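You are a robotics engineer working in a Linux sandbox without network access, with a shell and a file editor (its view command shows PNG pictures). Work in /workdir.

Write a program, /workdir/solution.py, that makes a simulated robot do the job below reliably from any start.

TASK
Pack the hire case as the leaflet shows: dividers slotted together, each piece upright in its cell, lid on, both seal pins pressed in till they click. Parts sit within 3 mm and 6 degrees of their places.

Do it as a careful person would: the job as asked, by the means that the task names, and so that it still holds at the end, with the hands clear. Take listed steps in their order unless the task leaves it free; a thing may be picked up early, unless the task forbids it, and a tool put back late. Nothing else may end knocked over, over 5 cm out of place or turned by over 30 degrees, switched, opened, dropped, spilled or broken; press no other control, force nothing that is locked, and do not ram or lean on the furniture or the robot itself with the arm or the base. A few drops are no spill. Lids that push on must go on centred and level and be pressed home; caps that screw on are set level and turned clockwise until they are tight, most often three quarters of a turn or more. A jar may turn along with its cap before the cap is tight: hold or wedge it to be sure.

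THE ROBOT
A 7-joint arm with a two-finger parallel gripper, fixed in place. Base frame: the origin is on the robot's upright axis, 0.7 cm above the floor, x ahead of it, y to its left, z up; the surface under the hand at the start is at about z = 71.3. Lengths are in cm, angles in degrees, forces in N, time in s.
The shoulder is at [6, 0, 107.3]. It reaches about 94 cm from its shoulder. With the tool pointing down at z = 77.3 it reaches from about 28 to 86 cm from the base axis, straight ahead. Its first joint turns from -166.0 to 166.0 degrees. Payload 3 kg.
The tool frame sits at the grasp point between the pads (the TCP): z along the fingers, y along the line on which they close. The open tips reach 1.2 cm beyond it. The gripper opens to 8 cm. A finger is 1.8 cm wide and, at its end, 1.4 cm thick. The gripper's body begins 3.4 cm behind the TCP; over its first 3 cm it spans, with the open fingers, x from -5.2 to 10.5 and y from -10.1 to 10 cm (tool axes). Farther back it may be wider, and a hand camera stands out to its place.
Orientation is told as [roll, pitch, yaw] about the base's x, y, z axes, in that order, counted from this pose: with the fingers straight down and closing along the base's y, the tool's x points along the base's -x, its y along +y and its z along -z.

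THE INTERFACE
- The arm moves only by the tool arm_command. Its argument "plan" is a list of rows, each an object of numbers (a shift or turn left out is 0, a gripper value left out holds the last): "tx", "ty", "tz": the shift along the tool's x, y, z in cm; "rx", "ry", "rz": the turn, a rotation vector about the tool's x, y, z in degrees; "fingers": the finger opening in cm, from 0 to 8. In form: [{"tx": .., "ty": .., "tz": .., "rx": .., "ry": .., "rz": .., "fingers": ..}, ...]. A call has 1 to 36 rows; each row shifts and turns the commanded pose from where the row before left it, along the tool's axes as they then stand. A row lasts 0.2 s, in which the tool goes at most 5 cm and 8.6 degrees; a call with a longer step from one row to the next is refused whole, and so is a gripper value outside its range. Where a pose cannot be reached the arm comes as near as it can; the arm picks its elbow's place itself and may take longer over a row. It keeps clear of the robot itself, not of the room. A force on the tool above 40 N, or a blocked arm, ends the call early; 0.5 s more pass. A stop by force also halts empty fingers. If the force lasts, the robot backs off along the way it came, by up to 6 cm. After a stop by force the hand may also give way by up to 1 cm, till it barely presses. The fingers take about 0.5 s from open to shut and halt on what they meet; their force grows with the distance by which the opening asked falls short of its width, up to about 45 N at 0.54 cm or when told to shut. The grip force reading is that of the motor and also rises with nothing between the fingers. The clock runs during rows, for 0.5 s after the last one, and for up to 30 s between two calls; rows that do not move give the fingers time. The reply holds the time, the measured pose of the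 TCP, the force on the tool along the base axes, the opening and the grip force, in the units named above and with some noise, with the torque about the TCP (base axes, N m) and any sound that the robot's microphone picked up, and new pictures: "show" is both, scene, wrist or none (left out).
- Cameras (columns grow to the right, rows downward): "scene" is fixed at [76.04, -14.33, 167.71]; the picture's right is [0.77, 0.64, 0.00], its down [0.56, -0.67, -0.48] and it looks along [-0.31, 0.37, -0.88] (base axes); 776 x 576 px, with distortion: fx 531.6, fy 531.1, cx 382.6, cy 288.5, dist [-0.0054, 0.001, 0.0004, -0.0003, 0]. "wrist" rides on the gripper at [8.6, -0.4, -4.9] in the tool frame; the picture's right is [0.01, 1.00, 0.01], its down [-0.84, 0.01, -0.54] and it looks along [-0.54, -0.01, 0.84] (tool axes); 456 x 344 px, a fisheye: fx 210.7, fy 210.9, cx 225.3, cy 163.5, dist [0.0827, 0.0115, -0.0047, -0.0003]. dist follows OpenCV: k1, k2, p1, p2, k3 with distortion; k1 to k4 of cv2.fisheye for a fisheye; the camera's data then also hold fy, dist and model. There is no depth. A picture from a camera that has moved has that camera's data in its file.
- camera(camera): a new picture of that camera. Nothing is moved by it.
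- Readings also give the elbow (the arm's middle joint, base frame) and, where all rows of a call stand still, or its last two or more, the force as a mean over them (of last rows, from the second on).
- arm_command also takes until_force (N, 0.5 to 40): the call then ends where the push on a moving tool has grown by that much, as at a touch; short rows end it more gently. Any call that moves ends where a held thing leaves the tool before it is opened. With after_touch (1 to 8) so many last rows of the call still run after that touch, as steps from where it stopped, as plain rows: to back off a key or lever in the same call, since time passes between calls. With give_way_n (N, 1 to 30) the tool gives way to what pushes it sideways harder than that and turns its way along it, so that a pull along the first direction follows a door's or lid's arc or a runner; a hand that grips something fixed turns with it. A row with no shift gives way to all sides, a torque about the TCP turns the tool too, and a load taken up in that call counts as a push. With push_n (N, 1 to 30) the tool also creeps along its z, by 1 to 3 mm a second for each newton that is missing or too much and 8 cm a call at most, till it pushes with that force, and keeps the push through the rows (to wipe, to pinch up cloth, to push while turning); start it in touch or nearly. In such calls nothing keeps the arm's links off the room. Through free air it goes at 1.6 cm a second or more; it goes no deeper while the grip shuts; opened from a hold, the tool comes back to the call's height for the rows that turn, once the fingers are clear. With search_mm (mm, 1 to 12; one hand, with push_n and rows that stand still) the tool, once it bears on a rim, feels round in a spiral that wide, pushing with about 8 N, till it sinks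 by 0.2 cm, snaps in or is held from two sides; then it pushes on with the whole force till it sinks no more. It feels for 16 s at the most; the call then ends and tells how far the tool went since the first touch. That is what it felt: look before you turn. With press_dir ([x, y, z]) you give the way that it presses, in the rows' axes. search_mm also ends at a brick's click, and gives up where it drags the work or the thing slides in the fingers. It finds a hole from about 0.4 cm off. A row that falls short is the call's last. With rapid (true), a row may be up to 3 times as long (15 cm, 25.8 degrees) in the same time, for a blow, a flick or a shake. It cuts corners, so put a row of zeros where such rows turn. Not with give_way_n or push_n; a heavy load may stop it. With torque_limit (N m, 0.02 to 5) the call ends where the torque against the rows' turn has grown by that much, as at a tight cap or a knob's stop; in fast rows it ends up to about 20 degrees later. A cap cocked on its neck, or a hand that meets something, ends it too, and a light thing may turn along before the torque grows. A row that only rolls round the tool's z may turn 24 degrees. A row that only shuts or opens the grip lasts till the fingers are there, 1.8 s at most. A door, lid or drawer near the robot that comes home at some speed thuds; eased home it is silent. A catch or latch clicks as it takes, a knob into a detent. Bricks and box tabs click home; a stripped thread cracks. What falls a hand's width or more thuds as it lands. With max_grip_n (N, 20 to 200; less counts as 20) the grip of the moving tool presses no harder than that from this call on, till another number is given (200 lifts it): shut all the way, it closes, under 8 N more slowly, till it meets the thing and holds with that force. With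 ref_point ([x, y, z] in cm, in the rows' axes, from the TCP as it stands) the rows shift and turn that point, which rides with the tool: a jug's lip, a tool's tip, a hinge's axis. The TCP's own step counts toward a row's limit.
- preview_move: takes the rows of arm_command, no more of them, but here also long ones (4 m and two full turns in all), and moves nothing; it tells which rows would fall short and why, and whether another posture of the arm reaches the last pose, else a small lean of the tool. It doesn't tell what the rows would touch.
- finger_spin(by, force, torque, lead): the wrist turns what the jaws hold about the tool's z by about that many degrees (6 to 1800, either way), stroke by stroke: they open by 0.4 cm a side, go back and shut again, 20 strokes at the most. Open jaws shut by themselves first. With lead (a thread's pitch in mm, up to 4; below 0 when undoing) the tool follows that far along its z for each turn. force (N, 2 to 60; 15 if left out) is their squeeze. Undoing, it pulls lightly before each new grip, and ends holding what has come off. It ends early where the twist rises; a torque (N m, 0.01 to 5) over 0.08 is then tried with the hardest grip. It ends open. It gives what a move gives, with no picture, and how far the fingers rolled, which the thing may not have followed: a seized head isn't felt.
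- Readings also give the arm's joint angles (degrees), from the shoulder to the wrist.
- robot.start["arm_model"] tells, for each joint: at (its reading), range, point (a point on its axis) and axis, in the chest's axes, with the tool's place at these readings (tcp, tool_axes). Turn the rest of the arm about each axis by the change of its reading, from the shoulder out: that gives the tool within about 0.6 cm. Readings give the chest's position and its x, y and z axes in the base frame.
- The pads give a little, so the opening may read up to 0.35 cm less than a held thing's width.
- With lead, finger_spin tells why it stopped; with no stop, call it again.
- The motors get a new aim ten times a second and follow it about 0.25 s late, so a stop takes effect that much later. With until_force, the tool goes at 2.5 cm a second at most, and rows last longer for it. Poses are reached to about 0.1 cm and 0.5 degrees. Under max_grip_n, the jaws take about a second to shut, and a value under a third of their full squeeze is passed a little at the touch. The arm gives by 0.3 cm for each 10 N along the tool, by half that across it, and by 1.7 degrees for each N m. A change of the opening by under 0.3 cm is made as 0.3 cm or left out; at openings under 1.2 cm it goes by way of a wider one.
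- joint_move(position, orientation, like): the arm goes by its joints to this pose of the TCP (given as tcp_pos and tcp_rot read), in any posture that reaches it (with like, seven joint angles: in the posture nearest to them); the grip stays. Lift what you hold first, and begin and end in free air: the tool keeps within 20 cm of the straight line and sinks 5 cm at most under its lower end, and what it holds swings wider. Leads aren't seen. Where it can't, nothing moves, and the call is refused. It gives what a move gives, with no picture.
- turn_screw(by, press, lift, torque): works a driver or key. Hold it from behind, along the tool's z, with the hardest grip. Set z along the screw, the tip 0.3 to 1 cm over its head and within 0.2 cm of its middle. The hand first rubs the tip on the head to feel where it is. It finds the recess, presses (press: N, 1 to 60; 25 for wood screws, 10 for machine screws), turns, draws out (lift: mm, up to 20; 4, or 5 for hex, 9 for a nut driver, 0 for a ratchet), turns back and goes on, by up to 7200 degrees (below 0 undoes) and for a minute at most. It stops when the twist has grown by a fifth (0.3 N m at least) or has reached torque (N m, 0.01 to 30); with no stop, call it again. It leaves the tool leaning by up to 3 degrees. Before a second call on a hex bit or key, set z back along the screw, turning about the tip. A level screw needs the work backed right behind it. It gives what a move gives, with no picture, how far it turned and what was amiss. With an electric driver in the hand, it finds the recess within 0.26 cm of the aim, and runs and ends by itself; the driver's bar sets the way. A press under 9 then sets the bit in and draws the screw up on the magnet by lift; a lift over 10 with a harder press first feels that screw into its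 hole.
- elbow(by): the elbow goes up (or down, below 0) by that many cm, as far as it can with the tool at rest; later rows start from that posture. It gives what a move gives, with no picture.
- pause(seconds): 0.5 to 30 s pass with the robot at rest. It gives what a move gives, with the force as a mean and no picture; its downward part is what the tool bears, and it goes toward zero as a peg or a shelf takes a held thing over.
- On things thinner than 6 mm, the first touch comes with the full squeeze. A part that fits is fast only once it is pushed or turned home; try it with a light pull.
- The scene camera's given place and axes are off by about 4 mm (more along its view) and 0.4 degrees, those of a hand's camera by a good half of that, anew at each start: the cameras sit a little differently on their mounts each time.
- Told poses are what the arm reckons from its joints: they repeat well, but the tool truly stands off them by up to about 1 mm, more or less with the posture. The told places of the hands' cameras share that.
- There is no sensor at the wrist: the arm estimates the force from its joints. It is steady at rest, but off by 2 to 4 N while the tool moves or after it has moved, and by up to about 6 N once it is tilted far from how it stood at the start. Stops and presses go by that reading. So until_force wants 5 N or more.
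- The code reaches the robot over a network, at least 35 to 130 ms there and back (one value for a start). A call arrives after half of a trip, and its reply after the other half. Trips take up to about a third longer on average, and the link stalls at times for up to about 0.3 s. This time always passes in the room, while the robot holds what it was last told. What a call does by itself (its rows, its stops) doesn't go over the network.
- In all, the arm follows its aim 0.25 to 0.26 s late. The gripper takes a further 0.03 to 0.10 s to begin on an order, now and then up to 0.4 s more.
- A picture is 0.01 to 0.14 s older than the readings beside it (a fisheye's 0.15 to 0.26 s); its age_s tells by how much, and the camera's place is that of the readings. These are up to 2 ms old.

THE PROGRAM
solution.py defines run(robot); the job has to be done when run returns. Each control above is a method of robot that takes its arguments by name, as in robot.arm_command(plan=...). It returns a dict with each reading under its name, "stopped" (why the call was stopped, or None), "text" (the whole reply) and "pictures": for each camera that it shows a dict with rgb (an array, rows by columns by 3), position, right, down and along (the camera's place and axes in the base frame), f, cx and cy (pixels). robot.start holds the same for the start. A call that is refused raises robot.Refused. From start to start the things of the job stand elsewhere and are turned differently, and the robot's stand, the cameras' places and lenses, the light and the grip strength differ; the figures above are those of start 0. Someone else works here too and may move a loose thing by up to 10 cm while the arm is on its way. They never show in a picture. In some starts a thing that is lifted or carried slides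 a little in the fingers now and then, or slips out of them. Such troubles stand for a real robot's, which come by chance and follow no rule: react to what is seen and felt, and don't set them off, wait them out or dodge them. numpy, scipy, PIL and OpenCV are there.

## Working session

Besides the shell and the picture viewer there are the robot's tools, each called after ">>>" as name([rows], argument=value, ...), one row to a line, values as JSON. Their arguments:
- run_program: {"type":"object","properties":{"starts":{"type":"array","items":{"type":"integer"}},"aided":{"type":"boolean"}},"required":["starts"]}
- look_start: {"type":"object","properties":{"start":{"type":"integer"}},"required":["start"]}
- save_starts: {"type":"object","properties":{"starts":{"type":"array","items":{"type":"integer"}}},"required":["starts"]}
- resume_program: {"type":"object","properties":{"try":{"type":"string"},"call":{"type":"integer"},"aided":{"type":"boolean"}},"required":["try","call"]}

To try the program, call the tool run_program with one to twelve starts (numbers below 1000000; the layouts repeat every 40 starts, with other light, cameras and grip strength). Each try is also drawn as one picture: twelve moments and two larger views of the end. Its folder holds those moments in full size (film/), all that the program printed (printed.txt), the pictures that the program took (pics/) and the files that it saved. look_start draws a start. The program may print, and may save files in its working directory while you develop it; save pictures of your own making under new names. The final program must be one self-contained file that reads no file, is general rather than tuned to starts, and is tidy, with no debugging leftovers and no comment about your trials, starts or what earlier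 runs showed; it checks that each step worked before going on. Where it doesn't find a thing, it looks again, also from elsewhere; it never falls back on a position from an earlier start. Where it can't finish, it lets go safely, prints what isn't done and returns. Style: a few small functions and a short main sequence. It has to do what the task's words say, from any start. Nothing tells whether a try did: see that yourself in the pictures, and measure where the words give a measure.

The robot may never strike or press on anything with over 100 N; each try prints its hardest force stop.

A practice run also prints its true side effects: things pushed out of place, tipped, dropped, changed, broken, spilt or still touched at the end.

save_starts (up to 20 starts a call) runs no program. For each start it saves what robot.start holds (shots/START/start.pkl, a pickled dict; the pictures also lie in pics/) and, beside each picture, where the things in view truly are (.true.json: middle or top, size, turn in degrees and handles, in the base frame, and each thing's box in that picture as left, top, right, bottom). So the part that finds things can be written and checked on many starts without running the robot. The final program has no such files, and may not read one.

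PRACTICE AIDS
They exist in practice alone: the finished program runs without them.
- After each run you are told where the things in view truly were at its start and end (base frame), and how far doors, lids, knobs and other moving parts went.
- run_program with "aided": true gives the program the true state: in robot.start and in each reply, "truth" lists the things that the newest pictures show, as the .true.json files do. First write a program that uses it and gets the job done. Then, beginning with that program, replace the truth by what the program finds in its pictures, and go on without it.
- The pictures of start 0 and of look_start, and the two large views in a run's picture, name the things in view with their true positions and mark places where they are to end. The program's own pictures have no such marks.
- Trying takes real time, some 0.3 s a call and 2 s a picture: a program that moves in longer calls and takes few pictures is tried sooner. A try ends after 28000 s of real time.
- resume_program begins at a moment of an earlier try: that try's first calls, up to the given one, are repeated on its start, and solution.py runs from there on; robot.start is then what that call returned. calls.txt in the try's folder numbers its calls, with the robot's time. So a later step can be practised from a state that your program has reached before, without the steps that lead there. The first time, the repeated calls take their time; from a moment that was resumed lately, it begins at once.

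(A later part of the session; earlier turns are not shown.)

```bash
cd /workdir && cat src/e_bench.py src/f_case.py
```

```text
# ---------------------------------------------------------------- keeping clear of things

TRAVEL_HEIGHT = 15.0
DETOUR = 20.0       # the cost of a grasp that only serves to move a thing to where it can be taken
STORE = np.array([-27.6, -9.9, 0.0])      # the middle of the dividers' clips, which are part of the mat
TUBES = np.vstack([ring(0.8, z, 12) + [x, -12.1, 0] for x in (-3.38, 3.38) for z in (0.6, 1.2, 1.8, 2.45)])     # so are these
FENCE = np.array([(side * x, y, z) for side, x, y, z in product((1, -1), range(57, 79, 3), range(-36, 45, 3), range(1, 20, 3))
                  if x == 57 or z == 19])       # keeps the hand off the furniture past the table's ends


@dataclass
class Grasp:
    frame: Pose         # the thing's pose
    grip: Pose          # the tool's pose in that frame
    width: float
    slack: float        # by how much the fingers open wider
    cost: float = 0.0
    thing: object = None

    @property
    def pose(self):
        return self.frame @ self.grip

    @property
    def opening(self):
        return self.width + self.slack


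def hand_boxes(opening):
    """The hand as boxes in the tool's frame, by their ranges in x, y and z; the fingers' come first."""
    inner = opening / 2
    finger = [(0.9, FINGER_THICKNESS, (-0.5, TIP)), (1.0, 1.8, (-1.2, -0.5)), (1.1, 2.3, (-2, -1.2)), (1.1, 2.7, (-3.7, -2))]
    boxes = [[(-half, half), sorted([side * inner, side * (inner + thick)]), zs]
             for half, thick, zs in finger for side in (-1, 1)]
    return np.array(boxes + [[(-2.2, 2.2), (-10.1, 10.1), (-5, -3.6)], [(-3.2, 3.2), (-10.1, 10.1), (-11, -5)],
                             [(-5.3, 11.4), (-2.5, 2.5), (-11, -5.1)], [(-5.5, 5.5), (-5.5, 5.5), (-28, -11)]])


def wrist_gap(pose, cloud, ground):
    """How far the wrist and the forearm's end beside it stay off the points and the ground, wherever the elbow is."""
    along, centres = pose.R[:, 2], []
    for aside in (-18, 18):
        forearm = turn((outward(pose.p) + aside) * Z) @ turn((105 - 1.1 * stretch(pose)) * Y) @ X
        axle = unit(np.cross(forearm, along))
        wrist = pose.p - WRIST_BEHIND * along - WRIST_ASIDE * np.cross(along, axle)
        centres += [wrist, wrist + 11.5 * axle]
    return min(norm(cloud - centre).min(initial=centre[2] - ground) - 5.5 for centre in centres)


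def gaps(pose, opening, cloud, ground):
    """How far each finger and the hand's body, which is given extra room, stay off the points and the ground."""
    boxes = hand_boxes(opening)
    points = pose.local(cloud[norm(cloud - pose([0, 0, -8])) < 23])
    out = np.abs(points[:, None] - boxes.mean(2)) - np.ptp(boxes, axis=2) / 2
    lowest = pose.p[2] + np.sum(np.min(boxes * pose.R[2, :, None], 2), 1)
    free = np.minimum(np.min(norm(out.clip(0)) + out.max(2).clip(None, 0), 0, initial=9.0), 4 * (lowest - ground))
    return np.array([free[:8:2].min(), free[1:8:2].min(), min(free[8:].min() - 0.3, wrist_gap(pose, cloud, ground))])


def block_cloud(x, y, z, rows=1.25):
    """Points on the sides and the top of a block that stands round the origin."""
    xs, ys = (np.linspace(-half, half, int(half / 0.3) + 2) for half in (x, y))
    top = grid(xs, ys, z)
    border = np.vstack([top[0], top[-1], top[:, 0], top[:, -1]])
    return np.vstack([top[::2, ::2].reshape(-1, 3)] + [border - drop * Z for drop in np.arange(0, z, rows)])


def cup_cloud(cup, scale):
    height = cup.kind.height
    rings = [ring(CUP_RADIUS, z, 24) for z in np.linspace(0.5, height, 5)] + [ring(1.0, height, 6)]
    return cup.pose(scale * np.vstack(rings))


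class Bench:
    """What is known of the things on the table, and the moves that keep clear of them."""

    def __init__(self, robot):
        self.arm = Arm(robot)
        self.scale = 1.0
        self.mat = self.case = self.leaflet = self.lid = None
        self.dividers, self.cups, self.pins = [], [], []        # the loose ones
        self.packed = set()                     # the kinds and cells of the cups in the case
        self.held = None                        # the grasp of what is in the hand
        self.tried = []                         # the places and tool poses chosen since the last part was packed
        self.last_trouble = "a part isn't seen in its place"

    @property
    def store(self):
        return self.mat @ Pose(self.scale * STORE)

    def obstacles(self, but=None):
        scale = self.scale
        parts = [self.store(scale * (block_cloud(0.5, 5.8, CLIP_HEIGHT) + x * X)) for x in (CLIP_X, -CLIP_X)]
        parts += [self.mat(FENCE), self.mat(scale * TUBES)]
        parts += [pin(solid) for pin in self.pins for solid in pin_solids(scale)]
        if self.case:
            parts += [self.case(scale * block_cloud(*size)) for size in (RIM, LEDGE, LUG)]
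        if self.lid:
            parts += [self.lid(scale * block_cloud(*size)) for size in (LID, HANDLE, (*LUG[:2], TAB_THICKNESS))]
        if self.leaflet:
            width, height = LEAFLET_SIZE
            parts += [self.leaflet(grid(np.arange(-1.5, width + 2) - width / 2, np.arange(height), 0.3).reshape(-1, 3))]
        parts += [d.pose(scale * block_cloud(d.length / 2, WALL / 2, DIVIDER_HEIGHT, 0.32 if d.fallen else 1.25))
                  for d in self.dividers if d is not but]
        cups = self.cups + [Cup(kind, self.at(x, y, FLOOR)) for kind, x, y in self.packed]
        return np.vstack(parts + [cup_cloud(cup, scale) for cup in cups if cup is not but])

    def ground(self, point, margin=0.0):
        return on_ground(point, self.mat, self.scale, margin)

    def at(self, x, y, z=0.0, yaw=0.0):
        """A pose that is given in the case's frame and in nominal lengths."""
        return self.case.nudged([*self.scale * np.array([x, y, z]), 0, 0, yaw])

    def route(self, pose, lowest=TRAVEL_HEIGHT):
        """The lowest way to the pose on which the hand stays clear."""
        cloud = self.obstacles()
        cloud = cloud[cloud[:, 2] > self.mat.p[2] + lowest - 7]
        for height in self.mat.p[2] + lowest + np.array([0, 5, 10, 16]):
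            poses = self.arm.route(pose, height)
            if all(gaps(step, 8, cloud, 0).min() > 1 for step in poses if step.p[2] > height - 0.1):
                break
        return poses

    def unwind(self):
        """Takes the hand up into the open, as far as the joints allow, and gives the arm its usual posture there."""
        in_the_open = from_polar([outward(self.mat.p), 42, self.mat.p[2] + 35, 0, 0, 0])
        for _ in range(6):
            with suppress(OutOfReach):
                self.arm.follow(self.arm.route(in_the_open, self.mat.p[2] + 26))
                break
        self.arm.unwind(in_the_open)
        print("  unwound", self.arm.reply["joint angles"])  #D

    def go(self, pose, fingers=None, lowest=TRAVEL_HEIGHT, show="none"):
        rest = [pose] * 2 * (show != "none")
        try:
            self.arm.follow(self.route(pose, lowest) + rest, fingers, show)
        except OutOfReach:
            self.unwind()
            self.arm.follow(self.route(pose, lowest) + rest, fingers, show)

    def look_from(self, pose, fingers=None):
        self.go(pose, fingers, show="wrist")
        self.arm.trim()
        return self.arm.view()

    def look_at(self, target, distance, yaw=0, slant=4):
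        """A view of the target, with the fingers out of the way; the yaw counts from the arm's heading."""
        cloud, fingers = self.obstacles(), None if self.held else 8
        if self.arm.is_wound_up() and not self.held:
            self.unwind()
        for pose in self.arm.vantages(target, distance, yaw, slant):
            if strain(pose) < 1.2 and gaps(pose, 8, cloud, self.mat.p[2] + 7).min() > 2:
                return self.look_from(pose, fingers)
        return self.look_from(within_reach(Pose(target + 28 * Z, hand(outward(target)))), fingers)

    def look_along(self, frame, distance, slant=4, period=360):
        """A view of a frame's origin with the camera facing along its x or, with a period of 180, against it."""
        middle = np.mean(YAW_RANGE)
        return self.look_at(frame.p, distance, wrap(frame.yaw - outward(frame.p) - middle, period) + middle, slant)

    def free_spots(self, cloud):
        """Level frames on the mat with room round them, turned every way, and how unhandy each is."""
        for spot in self.mat(self.scale * grid(np.arange(-28, 37, 4), np.arange(-11, 12, 3.6))).reshape(-1, 3):
            room = norm(flat(cloud - spot)).min()
            for yaw in range(0, 360 * (room > 4), 30):
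                yield Pose(spot, turn(yaw * Z) @ self.mat.R), 10 / room + abs(norm(flat(spot - SHOULDER)) - 48) / 15

    def choose(self, grasps, room, least=0.05, but=None):
        """The cheapest grasp in reach with the least gap round the hand; less than room counts against it."""
        def effort(grasp):
            pose = grasp.pose
            earlier = [old for place, old in self.tried if norm(place - grasp.frame.p) < 1]
            repeats = sum(norm(pose.p - old.p) + 3 * np.abs(pose.R - old.R).max() < 1 for old in earlier)
            return grasp.cost + strain(pose) + 6 * len(earlier) + 4 * repeats ** 2

        cloud, rated = self.obstacles(but), []
        for cost, grasp in sorted(((effort(grasp), grasp) for grasp in grasps), key=lambda pair: pair[0]):
            if cost == np.inf or len(rated) >= 12 and cost > rated[11][0]:
                break
            tips = grasp.pose([[0, side * (grasp.opening + FINGER_THICKNESS) / 2, TIP] for side in (1, -1)])
            free = gaps(grasp.pose, grasp.opening, cloud, max(self.ground(tip, 1.3)[2] for tip in tips))
            if free[:2].min() > least and free[2] > 0.05:
                cost += 3 * np.sum(np.maximum(1 - free / room, 0) ** 2)
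                rated = sorted(rated + [(cost, grasp)], key=lambda pair: pair[0])
        for _, grasp in rated[:12]:
            if self.arm.can_follow(self.route(grasp.pose)):
                self.tried.append((grasp.frame.p, grasp.pose))
                return grasp
        raise NoRoom("the hand has no room")

    def above(self, pose, height=TRAVEL_HEIGHT):
        return within_reach(pose.shifted((self.mat.p[2] + height - pose.p[2]) * Z))

    def lower(self, pose):
        """Feels its way down to the pose, making up for the arm's lag on the last stretch."""
        arm = self.arm
        if not arm.feel(pose.shifted(2 * Z)):
            return False
        return arm.feel(pose.shifted(0.7 * flat(arm.aim.p - arm.pose.p)), step=0.3)

    def reach(self, pose):
        if not self.lower(pose) and self.arm.pose.p[2] > pose.p[2] + 0.35:
            raise Trouble("something is in the hand's way")

    def skim(self, depth):
        """Goes deeper, but stays just clear of what the fingertips meet."""
        if depth > 0 and self.arm.sink(depth):
            self.arm.shift(0.17 * Z)

    def take(self, grasp):
        """Goes down on a thing from above and closes on it."""
        self.reach(grasp.pose)
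        self.close(grasp)

    def close(self, grasp):
        arm, self.held = self.arm, grasp
        arm.close_on(grasp.width)
        if not self.holding() or arm.opening > 1.1 * grasp.width + 0.15:
            raise Trouble("the fingers missed")
        error = grasp.pose.inverse() @ arm.pose
        kept = Pose(error.p * [1, 0, 1], turn(turn_vector(error.R) * Y))    # the pads square up the rest
        self.held = replace(grasp, grip=grasp.grip @ kept)

    def draw_in(self, size):
        """Brings a thing that was taken at the mat's edge in over the mat, as far as there is room, and rights it."""
        frame, cloud = self.held.frame, self.obstacles()
        if not -1.8 < past_mat(frame.p, self.mat, self.scale) < 4.5:
            return
        axes = turn(swing(frame.R[:, 2], Z) * (lean(frame) < 45)) @ frame.R
        steps = [step for step in grid(*[np.arange(-6, 7)] * 2, MAT_THICKNESS).reshape(-1, 3)
                 if all(norm(flat(cloud - frame.p - share * step)).min() > size + 0.4 for share in (0.4, 0.7, 1))]
        costs = [max(past_mat(frame.p + step, self.mat, self.scale) + 2.2, 0) + norm(step) / 5 for step in steps]
        with suppress(NoRoom):
            self.held = self.choose([replace(self.held, frame=Pose(frame.p + step, axes), cost=cost)
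                                     for step, cost in zip(steps, costs)], 1.0)
            print("  drawn in", self.case.R.T @ (self.held.frame.p - frame.p))  #D
            self.arm.feel(self.arm.aim.shifted(1.4 * Z))
            self.arm.feel(self.held.pose.shifted(0.8 * Z))

    def lift(self):
        """Raises what was taken, but lets go of it where it is caught on something."""
        if not self.arm.feel(within_reach(self.arm.aim.shifted(3 * Z)), 8):
            self.release(self.held.slack)
            raise Trouble("a part is caught")

    def holding(self):
        return self.arm.opening > squeeze(self.held.width) + 0.1 and "left the tool" not in self.arm.reply["text"]

    def load(self):
        """The pose of the thing in the hand."""
        return self.arm.pose @ self.held.grip.inverse()

    def set_down(self, place, gap=0.4, force=6, beyond=0.8):
        """Lowers the thing in the hand until it rests. Returns how far over its place that is."""
        if self.lower((place @ self.held.grip).shifted(gap * Z)):
            self.arm.sink(gap + beyond, force, 0.15)
        print("  down", place.local(self.load().p), turn_vector(place.R.T @ self.load().R), self.arm.opening)  #D
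        return self.load().p[2] - place.p[2]

    def seat(self, place, tolerance):
        """Lowers the thing in the hand into a close fit, trying a little to each side. Returns whether it went in."""
        for aside in (0 * X, 0.2 * X, -0.2 * X, 0.2 * Y, -0.2 * Y):
            if self.set_down(place @ Pose(aside), gap=1.6, force=12, beyond=0.2) < tolerance:
                return True
            self.arm.shift(1.5 * Z)
        return False

    def release(self, slack=1.2):
        width, self.held = max(self.held.width, self.arm.opening), None
        self.arm.grip(width + min(slack, 0.4), width + slack)
        self.arm.shift(3 * Z)

    def put_back(self):
        """Rests the thing in the hand at its grasp's frame."""
        self.go(self.above(self.held.pose, 12))
        self.set_down(self.held.frame, 1.2)

    def regrip(self):
        """Takes the thing in the hand afresh, in case it has slid or turned in the fingers."""
        self.put_back()
        self.arm.grip(self.held.width + 0.5)
        self.arm.feel(self.held.pose, step=0.3)
        self.close(self.held)
        self.lift()

    def let_go(self):
        """Puts down what is still in the hand, and raises the hand."""
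        if self.held and self.holding() and norm(self.arm.pose.p - self.held.pose.p) > 0.5:
            self.put_back()
        if self.held:
            self.release(self.held.slack)
        self.go(self.above(self.arm.aim, max(TRAVEL_HEIGHT, self.arm.aim.p[2] - self.mat.p[2])))

    def put_aside(self, then):
        """Sets the thing in the hand down on a free spot with room for one of the next grasps, whose frame tells its attitude."""
        def hindrance(pose):
            return min(strain(pose), 10) + 10 * (gaps(pose, held.opening, cloud, self.mat.p[2])[2] < 0.1)

        held, cloud = replace(self.held, slack=1.6), self.obstacles()
        places = [(spot @ then[0].frame, cost) for spot, cost in self.free_spots(cloud)]
        places = [(at, cost + hindrance(at @ held.grip)) for at, cost in places]
        place = self.choose([replace(grasp, frame=at, cost=grasp.cost + cost) for at, cost in places for grasp in then], 2).frame
        self.tried.pop()
        turns = {by: Pose(place.p, turn(by * Z) @ place.R) for by in range(-180, 180, 15)}
        self.held = self.choose([replace(held, frame=at, cost=abs(by) / 15) for by, at in turns.items()], 0.1, -1)
        print("  aside", self.case.local(self.held.frame.p), polar(self.held.pose).round())  #D
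        place = self.held.frame
        self.lift()
        self.let_go()
        return place

    def press(self, spot, proud, force):
        """Presses a thing that stands proud down to the spot with shut fingers. Returns what is left, and any sound."""
        arm = self.arm
        home = min((spot @ Pose(TIP * Z, hand(yaw)) for yaw in (0, 180)), key=strain)
        self.go(home.shifted((proud + 4) * Z), fingers=0)
        self.lower(home.shifted((proud + 0.6) * Z))
        arm.sink(proud + 2, force, 0.15)
        left, sound = arm.pose.p[2] - home.p[2], str(arm.reply.get("heard"))
        print("  pressed", home.local(arm.pose.p), sound)  #D
        arm.shift(4 * Z)
        return left, sound

    def track_case(self, views):
        """Updates the case's pose; where the views don't show it at its place, looks for it from higher up."""
        model = case_model(self.scale)
        fit = refine(views, self.case, model, (0.3, 0.3, 0, 0, 0, 1), (5, 3, 2))
        if norm(fit.pose.p - self.case.p) > 0.12 or fit.support < 0.6: print("  track", self.case.local(fit.pose.p), round(fit.pose.yaw - self.case.yaw, 2), round(fit.support, 2))  #D
        if fit.support < 0.55:
            views = [self.look_at(self.case.p, 36), self.look_at(self.case.p, 28, 90)]
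            fit = best_fit(views, [self.case, spot_case(views, self.case)], model, (1, 1, 0, 0, 0, 3), (8, 5, 3, 2))
            print("  track again", self.case.local(fit.pose.p), round(fit.pose.yaw - self.case.yaw, 2), round(fit.support, 2))  #D
        if fit.support < 0.4:
            raise Trouble("the case isn't to be seen")
        self.case = fit.pose


# ---------------------------------------------------------------- step 1: the case

MOUNT_DOUBT = (0.2, 0.2, 0.3, 0.3, 0.3, 0.3)


def locate_mat(bench):
    """Finds the mat in the scene camera's picture or, failing that, in views from the hand."""
    arm = bench.arm
    scene = View(arm.robot.camera(camera="scene")["pictures"]["scene"])
    views = [scene]
    for azimuth in (60, 20, -20, -60):
        bench.mat = spot_mat(views, ROUGH_WORK_HEIGHT)
        if bench.mat:
            return scene
        high = from_polar([azimuth, 50, ROUGH_WORK_HEIGHT + 40, 0, 0, 0])
        arm.follow(arm.route(high, high.p[2]) + [high] * 2, show="wrist")
        views.append(arm.view())
    raise Trouble("the mat isn't to be seen")


def fit_case(views, near):
    """The case's pose and scale, or None. A good fit also sets the hand camera's mount right."""
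    for rise in (0, 1.5, -1.5):
        guess = spot_case(views, near.shifted(rise * Z))
        fit = refine(views, guess, case_model(1), (1, 1, 2, 0, 0, 3, 0.04, *MOUNT_DOUBT), (8, 8, 5, 3, 2))
        print("case", fit.pose.p, fit.growth, fit.support, views[0].mount)  #D
        if fit.support > 0.6:
            return fit
        views[0].mount[:] = 0
    return None


def measure_case(bench):
    """Measures the case from all sides, and the mat and the leaflet with it. Returns the views of the case."""
    scene = locate_mat(bench)
    for aside in (0, -20, 10):
        views = [bench.look_at(bench.mat.p, 40, aside, 12)]
        rough = spot_case(views, bench.mat)
        behind = [scene, *views] + [bench.look_at(bench.mat([12 * side, 26, 8]), 40, 25 * side, 40) for side in (1, -1)]
        bench.leaflet = find_leaflet(behind, bench.mat)
        for distance, yaw, slant in ((27, -90, 5), (24, 0, 20), (27, 90, 5), (24, 170, 20)):
            views.append(bench.look_at(rough([0, 0, 4]), distance, yaw + aside, slant))
        if fit := fit_case(views, rough):
            bench.case, bench.scale = fit.pose, fit.growth
            bench.mat = fit_mat(views, bench.mat, bench.case, bench.scale)
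            bench.leaflet = find_leaflet(behind, bench.mat)
            return views + [bench.look_at(fit.pose([13 * side, 0, 4]), 15, -90 * side) for side in (-1, 1)]
        bench.mat = spot_mat([scene, *views], ROUGH_WORK_HEIGHT) or bench.mat
    raise Trouble("the case isn't to be seen")


def feel_floor(bench):
    """Touches the case's floor. Returns how much higher it is than it looked."""
    arm = bench.arm
    bench.go(Pose(bench.case([0, 0, 8]), hand(outward(bench.case.p))), fingers=0)
    if arm.sink(5.5, step=0.5) or not arm.sink(2.5, step=0.12):
        raise Trouble("the case's floor isn't where it seemed to be")
    rise = arm.pose.p[2] - TIP - FLOOR - bench.case.p[2]
    print("floor", rise, arm.reply["ft_force"])  #D
    arm.shift(7 * Z, 1.5)
    return rise


def study_table(bench):
    """Finds everything on the table, and sets the measures right by a touch once nothing can roll off."""
    views = measure_case(bench)
    survey_table(bench)
    secure_pins(bench)
    rise = feel_floor(bench) * Z
    fit = refine(views, bench.case.shifted(rise), case_model(bench.scale), (0.3, 0.3, 0, 0, 0, 1, 0.01, *MOUNT_DOUBT), (3, 2, 2))
    bench.case, bench.mat, bench.scale = fit.pose, bench.mat.shifted(rise), bench.scale * fit.growth
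    print("case", bench.case.p, bench.scale, fit.support, bench.arm.mount, "mat", bench.case.local(bench.mat.p), "leaflet", bench.case.local(bench.leaflet.p))  #D
    _pk.dump((bench.case.p, bench.case.R, bench.scale, bench.arm.mount), open("cal.pkl", "wb")); _pk.dump((bench.mat.p, bench.mat.R, bench.leaflet.p, bench.leaflet.R), open("cal2.pkl", "wb"))  #D
```

```bash
cd /workdir && cat src/g_dividers.py
```

```text
# ---------------------------------------------------------------- step 2: the dividers

DIVIDER_PLACES = [(LONG, 0, 3, 0), (LONG, 0, -3, 0), (SHORT, 0, 0, 90), (SHORT, -6, 0, 90), (SHORT, 6, 0, 90)]
PINCH_FROM_END, SCOOP_FROM_END = 2.25, 0.9
PARKING = np.array([0, -5.5, LID[2]])       # where a divider is stood on the lid


def across(pose, divider):
    return abs(pose.local(divider.pose.p)[1])


def locate_lid(bench):
    """Looks for the lid where it was last, behind the dividers and on the case. Returns the views that show it."""
    spots = [bench.store([x, y, 0]) for x, y in ((-2, 18), (-10, 26), (6, 8))] + [bench.at(0, 0, LEDGE[2]).p]
    for spot in ([bench.lid.p] if bench.lid else []) + spots:
        views = [bench.look_at(spot + 4 * Z, distance, yaw) for distance, yaw in ((32, 70), (26, 0))]
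        fit = find_lid(views, spot, bench.scale)
        print("lid", bench.case.local(fit.pose.p), round(wrap(fit.pose.yaw - bench.case.yaw, 180)), round(lean(fit.pose), 1), round(fit.support, 2))  #D
        if fit.support > 0.5:
            bench.lid = fit.pose
            return views
    raise Trouble("the lid isn't to be seen")


def survey_lid(bench):
    """Finds the lid. Returns views of it and the dividers that stand on it."""
    scale = bench.scale
    locate_lid(bench)
    views = [bench.look_along(bench.lid @ Pose(y * Y), 26, period=180) for y in (7, -7)]
    for view in views:
        view.blot(view.clear, bench.lid(scale * handle_solid()))
    top = bench.lid @ Pose(scale * LID[2] * Z)
    return views, list(find_dividers(views, top, (-15, 15), (-10, 10), scale, (0,)))


def survey_store(bench):
    """Finds the lid and the loose dividers. One that is hidden by a fallen one is kept while its board shows."""
    scale, store = bench.scale, bench.store
    lid_views, fresh = survey_lid(bench)
    views = [bench.look_along(store.nudged([0, y, 0, 0, 0, 90]), 23) for y in (3, -5, -12)]
    kept = [d for d in bench.dividers if not d.fallen and shows_board(views, d, scale)]
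    fresh += find_dividers(views, store, (-26, 20), (-17, 17), scale, (0, CLIP_HEIGHT))
    bench.dividers = fresh + [old for old in kept if all(across(old.pose, new) > 1.3 for new in fresh)]
    for _ in range(3):
        spot = spot_fallen(lid_views + views, store, bench.dividers, scale)
        if not spot:
            break
        close = [bench.look_along(spot.nudged([x, 0, 0, 0, 0, yaw]), distance, slant)
                 for x, yaw, distance, slant in ((0, 90, 19, 4), (-6, 0, 21, 35), (6, 180, 21, 35))]
        others = [d for d in bench.dividers if d.fallen or across(spot, d) > 2.5 or any(across(d.pose, old) < 0.4 for old in kept)]
        fallen = fit_fallen(lid_views + views + close, spot, others, scale)
        print("  fallen", fallen.length, bench.case.local(fallen.pose.p), round(lean(fallen.pose)), shows_board(close, fallen, scale))  #D
        if not shows_board(close, replace(fallen, length=0.8 * fallen.length), scale):
            break
        bench.dividers = others + [fallen]
    if not any(divider.fallen for divider in bench.dividers):
        bench.dividers = fresh
    print("store", bench.case.local(bench.lid.p), [(d.length, *bench.case.local(d.pose.p).round(1).tolist()) for d in bench.dividers], len(fresh))  #D


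def shove_cost(bench, frame, x, limit):
    """What it takes to push a divider so far that it can be grasped at x; best away from the case."""
    beyond = abs(x) - limit
    return (beyond > 0.01) * (DETOUR + beyond / 2 + 2 * (x * frame.R[:, 0] @ bench.mat.R[:, 0] > 0))


def pinches(bench, divider):
    """Grasps of the top edge: best near the middle, worst where the fingers can't follow it into the case."""
    scale, end = bench.scale, bench.scale * divider.length / 2
    for x in np.r_[0, np.arange(end - PINCH_FROM_END + 4.2, 0.5, -0.3)]:
        inside = min(x, end - PINCH_FROM_END)
        at_slot = abs(wrap(inside - end, scale * CELL) - scale * WALL) < 1.5
        hindered = at_slot and divider.length == SHORT
        height = scale * DIVIDER_HEIGHT + TIP - (1.2 if hindered else 1.8)
        for side, yaw, slack in product((1, -1), (0, 180), (1.3, 0.7, 0.45)):
            cost = inside / 8 + 2 * hindered + at_slot + 0.3 / slack + 2 * shove_cost(bench, divider.pose, side * x, inside)
            yield Grasp(divider.pose, Pose(np.array([side * x, 0, height]), hand(yaw, 3)), WALL, slack, cost, divider)


def scoops(bench, divider):
    """Grasps from above that take in both long edges of a fallen divider, in a level frame on its lower one."""
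    height, limit = bench.scale * DIVIDER_HEIGHT, bench.scale * divider.length / 2 - SCOOP_FROM_END
    up = bench.lid.R[:, 2] if lid_gap(bench, divider) < -3 else Z
    pose = divider.pose.nudged([0, 0, height, 180, 0, 0]) if up @ divider.pose.R[:, 2] < 0 else divider.pose
    pose = pose.nudged([0, 0, 0, 0, 0, 180 * (up @ pose.R[:, 1] > 0)])
    rise, span = height * up @ pose.R[:, 2], -height * up @ pose.R[:, 1]
    frame = pose.nudged([0, 0, 0, heading([rise, span]), 0, 0])
    others = frame.local(bench.obstacles(but=divider))
    taken_in = others[(np.abs(others[:, 1] - span / 2) < span / 2 + 0.7) & (others[:, 2] > 0.4), 0]
    for x, side, yaw, slack in product(np.arange(limit + 12, 0, -0.3), (1, -1), (0, 180), (1.4, 0.7)):
        low, high = (frame.local(bench.ground(frame([side * x, y, 0]), 1.1))[2] for y in (-1.3, span + 1.3))
        grip = Pose(np.array([side * x, span / 2, max(low, 0) + TIP + 0.3]), hand(yaw))
        cost = 8 + min(x, limit) / 5 + 0.5 / slack + shove_cost(bench, frame, side * x, limit)
        if np.all(np.abs(taken_in - side * x) > FINGER_WIDTH / 2 + 0.3) and high - max(low, 0) < 0.2:
            yield Grasp(frame, grip, span + WALL * rise / height, slack, cost, divider)


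def shove_divider(bench, grasp, distance):
    """Pushes a divider along its length towards a grasp, so that its end stands out from its neighbours."""
    arm, divider, scale = bench.arm, grasp.thing, bench.scale
    pose = divider.pose.nudged([0, 0, 0, 0, 0, 180 * (divider.pose.local(grasp.pose.p)[0] < 0)])
    x, way, pushes = distance - scale * divider.length / 2 - FINGER_THICKNESS, towards(pose.yaw), []
    for share, y, yaw in product(np.arange(0.2, 1, 0.15), (0, 0.5, -0.5), (90, 270)):
        spot = pose([x, 0, share * DIVIDER_HEIGHT])
        grip = Pose(y * Y + max(0.6, bench.ground(spot)[2] - spot[2] + TIP + 0.3) * Z, hand(yaw))
        pushes.append(Grasp(Pose(spot, turn(pose.yaw * Z)), grip, 0, 0, abs(share - 0.5 - pose.R[2, 2] / 4) + abs(y)))
    cloud, stroke = bench.obstacles(but=divider), (distance + 1.4) * way
    pushes = [push for push in pushes if all(gaps(push.pose.shifted(-share * stroke), 0, cloud, 0).min() > -0.2
                                             for share in (1, 0.75, 0.5, 0.25))]
    push = bench.choose(pushes, 0.3, -0.2, but=divider)
    start = push.pose.shifted(-stroke)
    bench.go(bench.above(start, 10), fingers=0)
    if bench.lower(start):
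        bench.dividers.remove(divider)
        bench.skim(push.grip.p[2] - 0.6)
        arm.feel(arm.aim.shifted(stroke), 8, 0.3)
        print("  shoved", round(distance, 1), pose.local(arm.pose.p) - x * X, arm.reply["ft_force"])  #D
        arm.shift(-0.8 * way, 0.3)
    arm.shift(5 * Z)


def lid_gap(bench, divider):
    """How far a divider is from the lid's sides; well below zero where it is on the lid."""
    points = bench.lid.local(divider.pose(face_points(divider.length, bench.scale)))
    return outside(*points.T[:2], bench.scale * LID).min()


def lid_moves(bench, dividers):
    """Grasps of the lid, where it leaves no room for a finger beside one of the dividers and can still go back."""
    if any(-1 < lid_gap(bench, divider) < 2.2 for divider in dividers) and bench.mat.local(bench.lid.p)[1] < 11:
        yield from (replace(grasp, cost=grasp.cost + 1.5 * DETOUR) for grasp in lid_grasps(bench.lid, bench.scale))


def slide_lid(bench, grasp):
    """Slides the lid a finger's width away from the dividers."""
    bench.go(bench.above(grasp.pose, 11), fingers=grasp.opening)
    bench.take(grasp)
    bench.arm.feel(bench.arm.aim.shifted(FINGER_WIDTH * bench.mat.R[:, 1] + 0.15 * Z), 8, 0.3)
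    bench.release(grasp.slack)


def rest_on_lid(bench, place):
    """Gives the divider in the hand a place on the lid, with either end of the lid as the x axis."""
    frames = [bench.lid.nudged([0, 0, 0, 0, 0, yaw]) @ place for yaw in (0, 180)]
    bench.held = bench.choose([replace(bench.held, frame=frame, slack=1.4) for frame in frames], 0.1, -1)


def tip_off_handle(bench, side):
    """Nudges the lower edge of a divider that lies on the lid's handle off it, and pushes that edge in until it stands."""
    arm, scale = bench.arm, bench.scale
    astride = min((bench.lid @ Pose((scale * LID[2] + TIP + 0.5) * Z, hand(yaw)) for yaw in (0, 180)), key=strain)
    opening, nudge = scale * DIVIDER_HEIGHT + 0.2, 1.15
    bench.go(astride.shifted(5 * Z), fingers=6.5)
    bench.reach(astride)
    arm.sink(1.0)
    arm.shift(0.75 * Z)
    arm.grip(*np.linspace(6, opening, 5))
    arm.shift(nudge * side, 0.15)
    arm.shift((scale * HANDLE[1] + WALL + 0.1 - opening / 2 - nudge) * side + 0.6 * Z, 0.1)
    arm.shift(0.8 * side, 0.1)
    arm.shift(5 * Z)


def scoop(bench, grasp):
    """Closes the fingers towards the lower edge of a fallen divider, which rights it if it is steep."""
    arm, way = bench.arm, -grasp.frame.R[:, 1]
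    bench.go(bench.above(grasp.pose, 12), fingers=grasp.opening)
    bench.reach(grasp.pose)
    bench.skim(0.8 * (grasp.width - 2.7))
    at_rest = arm.force
    for opening in np.r_[np.arange(grasp.width, 0.8, -0.5), 0.5]:
        arm.grip(opening)
        print("    scoop", opening, arm.opening, arm.force - at_rest)  #D
        if norm(arm.force - at_rest) > 7:
            arm.grip(opening + 0.6, opening + 1.2)
            raise Trouble("a divider is caught")
        if arm.opening > opening + 0.2:
            break
        arm.shift(0.25 * way * (opening > 0.8))


def raise_divider(bench, grasp):
    """Takes a fallen divider to the lid: upright, or by its edges to lean it against the handle."""
    arm, divider, scale = bench.arm, grasp.thing, bench.scale
    scoop(bench, grasp)
    by_edges, up = arm.opening > 1, divider.pose.R[:, 2] @ grasp.frame.R
    width = arm.opening + 0.3 if by_edges else WALL
    arm.close_on(width)
    frame = Pose(divider.pose(scale * DIVIDER_HEIGHT / 2 * Z), grasp.frame.R) if by_edges else grasp.frame
    bench.held = replace(grasp, frame=frame, grip=Pose(frame.local(arm.pose.p) * [1, 0, 1], grasp.grip.R), width=width)
    if not bench.holding():
        raise Trouble("the fingers missed")
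    bench.dividers.remove(divider)
    if by_edges:
        rest_on_lid(bench, Pose(scale * (HANDLE[2] + WALL) * Z))
    else:
        rest_on_lid(bench, Pose(scale * PARKING, turn(-25 * (up[2] < 0) * X)))       # upside down, it is to fall flat
    bench.lift()
    side = -np.sign(up[1]) * bench.held.frame.R[:, 1]
    bench.let_go()
    if by_edges:
        tip_off_handle(bench, side)


def pinch_divider(bench, grasp):
    """Picks up a standing divider after a close look."""
    divider = grasp.thing
    targets = [grasp.frame([0, 0, DIVIDER_HEIGHT]) - aside * facing_away(grasp.frame).R[:, 1] for aside in (7, 2)]
    views = [bench.look_at(target, 19, polar(grasp.pose)[3], 0) for target in targets]
    fit = refine(views, grasp.frame, divider_model(divider.length, bench.scale), (0.15, 0.2, 0, 0, 0, 1), (3, 2))
    print("divider", divider.length, "grasp", grasp.grip.p, grasp.opening, "relook", grasp.frame.local(fit.pose.p), round(fit.support, 2))  #D
    divider.pose = fit.pose
    if fit.support < 0.55 or norm(fit.pose.p - grasp.frame.p) > 0.3:
        raise Trouble("the divider has moved")
    grasp.frame = fit.pose
    bench.go(grasp.pose.shifted(5.5 * Z), fingers=grasp.opening)
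    bench.take(grasp)
    bench.dividers.remove(divider)
    with suppress(NoRoom):
        rest_on_lid(bench, Pose(bench.scale * PARKING))
    bench.lift()


def take_divider(bench, length):
    """Gets a divider of this length into the hand, first making room or righting one where that is needed."""
    if not bench.cups:
        survey_table(bench)
    for _ in range(10):
        survey_store(bench)
        dividers = [divider for divider in bench.dividers if divider.length == length or divider.fallen]
        if not dividers:
            raise Trouble("no such divider is to be seen")
        grasp = bench.choose(chain(lid_moves(bench, dividers), *((scoops if d.fallen else pinches)(bench, d) for d in dividers)), 0.6)
        if not (divider := grasp.thing):
            slide_lid(bench, grasp)
            continue
        beyond = abs(grasp.grip.p[0]) - bench.scale * divider.length / 2 + (SCOOP_FROM_END if divider.fallen else PINCH_FROM_END)
        if divider.fallen or beyond > 0.01: print("  plan", divider.fallen, grasp.grip.p, round(grasp.width, 2), grasp.slack, round(beyond, 1))  #D
        if beyond > 0.01:
            shove_divider(bench, grasp, min(beyond + 1.2, 4.2))
        elif divider.fallen:
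            raise_divider(bench, grasp)
        else:
            return pinch_divider(bench, grasp)
    raise Trouble("no divider can be made to stand ready")


def way_in(place, length, scale, play):
    """A divider's poses on its way past the rim: one corner dips in, moves up to the wall, and the other follows."""
    corner, rim = scale * length / 2, scale * (RIM[2] - FLOOR)
    steps = ((-play, 0.8, 6), (-play, -0.9, 6), (play - 0.2, -0.9, 4.5), (play - 0.07, -1.2, 0), (play - 0.25, -1.5, 0))
    return [place.nudged([corner + x, 0, rim + z, 0, tilt, 0]) @ Pose(-corner * X) for x, z, tilt in steps]


def insert_divider(bench, length, x, y, yaw, play):
    """Lowers the divider in the hand into the case. Returns whether it came to rest with its slots engaged."""
    arm, grip = bench.arm, bench.held.grip
    yaw = min((yaw, yaw + 180), key=lambda angle: strain(bench.at(x, y, FLOOR, angle) @ grip))
    bench.track_case([bench.look_from(Pose(bench.case([0, 0, 17]), bench.at(x, y, 0, yaw).R @ grip.R))])
    place = bench.at(x, y, FLOOR, yaw)
    first, *others = [pose @ grip for pose in way_in(place, length, bench.scale, play)]
    bench.go(first.shifted(3 * Z))
    bench.lower(first)
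    lag = (arm.aim.p - first.p) @ place.R[:, 1] * place.R[:, 1]
    for pose in others:
        arm.feel(pose.shifted(lag), 6, 0.25)
        if arm.reply["stopped"]: print("  caught", place.local(bench.load().p))  #D
    for along in (0.1, -0.2, 0.3, -0.4, 0.2):
        arm.sink(RIM[2])
        print("  down", place.local(bench.load().p), turn_vector(place.R.T @ bench.load().R), arm.opening)  #D
        if place.local(bench.load().p)[2] < 1.5:
            return True
        arm.shift(0.5 * Z + along * place.R[:, 0], 0.25)
    return False


def stow_divider(bench, *place):
    for play in (0.3, 0.45, 0.6):
        if play > 0.3:
            bench.regrip()
        if insert_divider(bench, *place, play):
            return bench.release()
    raise Trouble("the divider doesn't go in")


def bring_divider(bench, length, x, y, yaw):
    take_divider(bench, length)
    stow_divider(bench, length, x, y, yaw)


def pull_divider(bench, views, divider):
    """Takes a jammed divider out of the case. It may be anywhere along its own line."""
    guesses = [divider.pose @ Pose(x * X) for x in np.arange(-4, 4.1, 0.4)]
    divider.pose = best_fit(views, guesses, divider_model(divider.length, bench.scale), (0.3, 0.1), (5, 3, 2)).pose
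    bench.dividers.append(divider)
    pinch_divider(bench, bench.choose([grasp for grasp in pinches(bench, divider) if grasp.cost < DETOUR], 0.6))


def divider_is_in(bench, length, x, y, yaw):
    """Looks at a divider's place. One that stands proud is pressed down or, where that won't do, put in afresh."""
    model, pressed = divider_model(length, bench.scale), 0
    for _ in range(6):
        top = bench.at(x, y, FLOOR + DIVIDER_HEIGHT, yaw)
        views = [bench.look_along(top.nudged([0, 0, 0, 0, 0, 90]), 19, slant, 180) for slant in (3, 32)]
        bench.track_case(views)
        place = bench.at(x, y, FLOOR, yaw)
        guesses = [place.nudged([0, 0, z, 0, side * heading([length / 2, z]), 0]) for z in (0, 0.5, 1, 1.7) for side in (0, 1, -1)]
        fit = best_fit(views, guesses[2:], model, (0.2, 0.2, 0.5, 0, 3, 1), (5, 3, 2))
        print("  seen", place.local(fit.pose.p), turn_vector(place.R.T @ fit.pose.R), round(fit.support, 2))  #D
        if fit.support < 0.6:
            return False
        proud, along = max((place.local(fit.pose(along * X))[2], along) for along in (CELL, -CELL))
        if proud < 0.2:
            return True
        if proud < 2.2 and pressed < 2:
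            bench.press(top.nudged([along * (lean(fit.pose) > 1.5), 0, 0, 0, 0, 0]), proud, 15)
            pressed += 1
        else:
            pull_divider(bench, views, Divider(length, fit.pose))
            stow_divider(bench, length, x, y, yaw)
            pressed = 0
    raise Trouble("the divider doesn't go home")


def pack_dividers(bench):
    for place in DIVIDER_PLACES:
        persist(bench, bring_divider, divider_is_in, *place)
```

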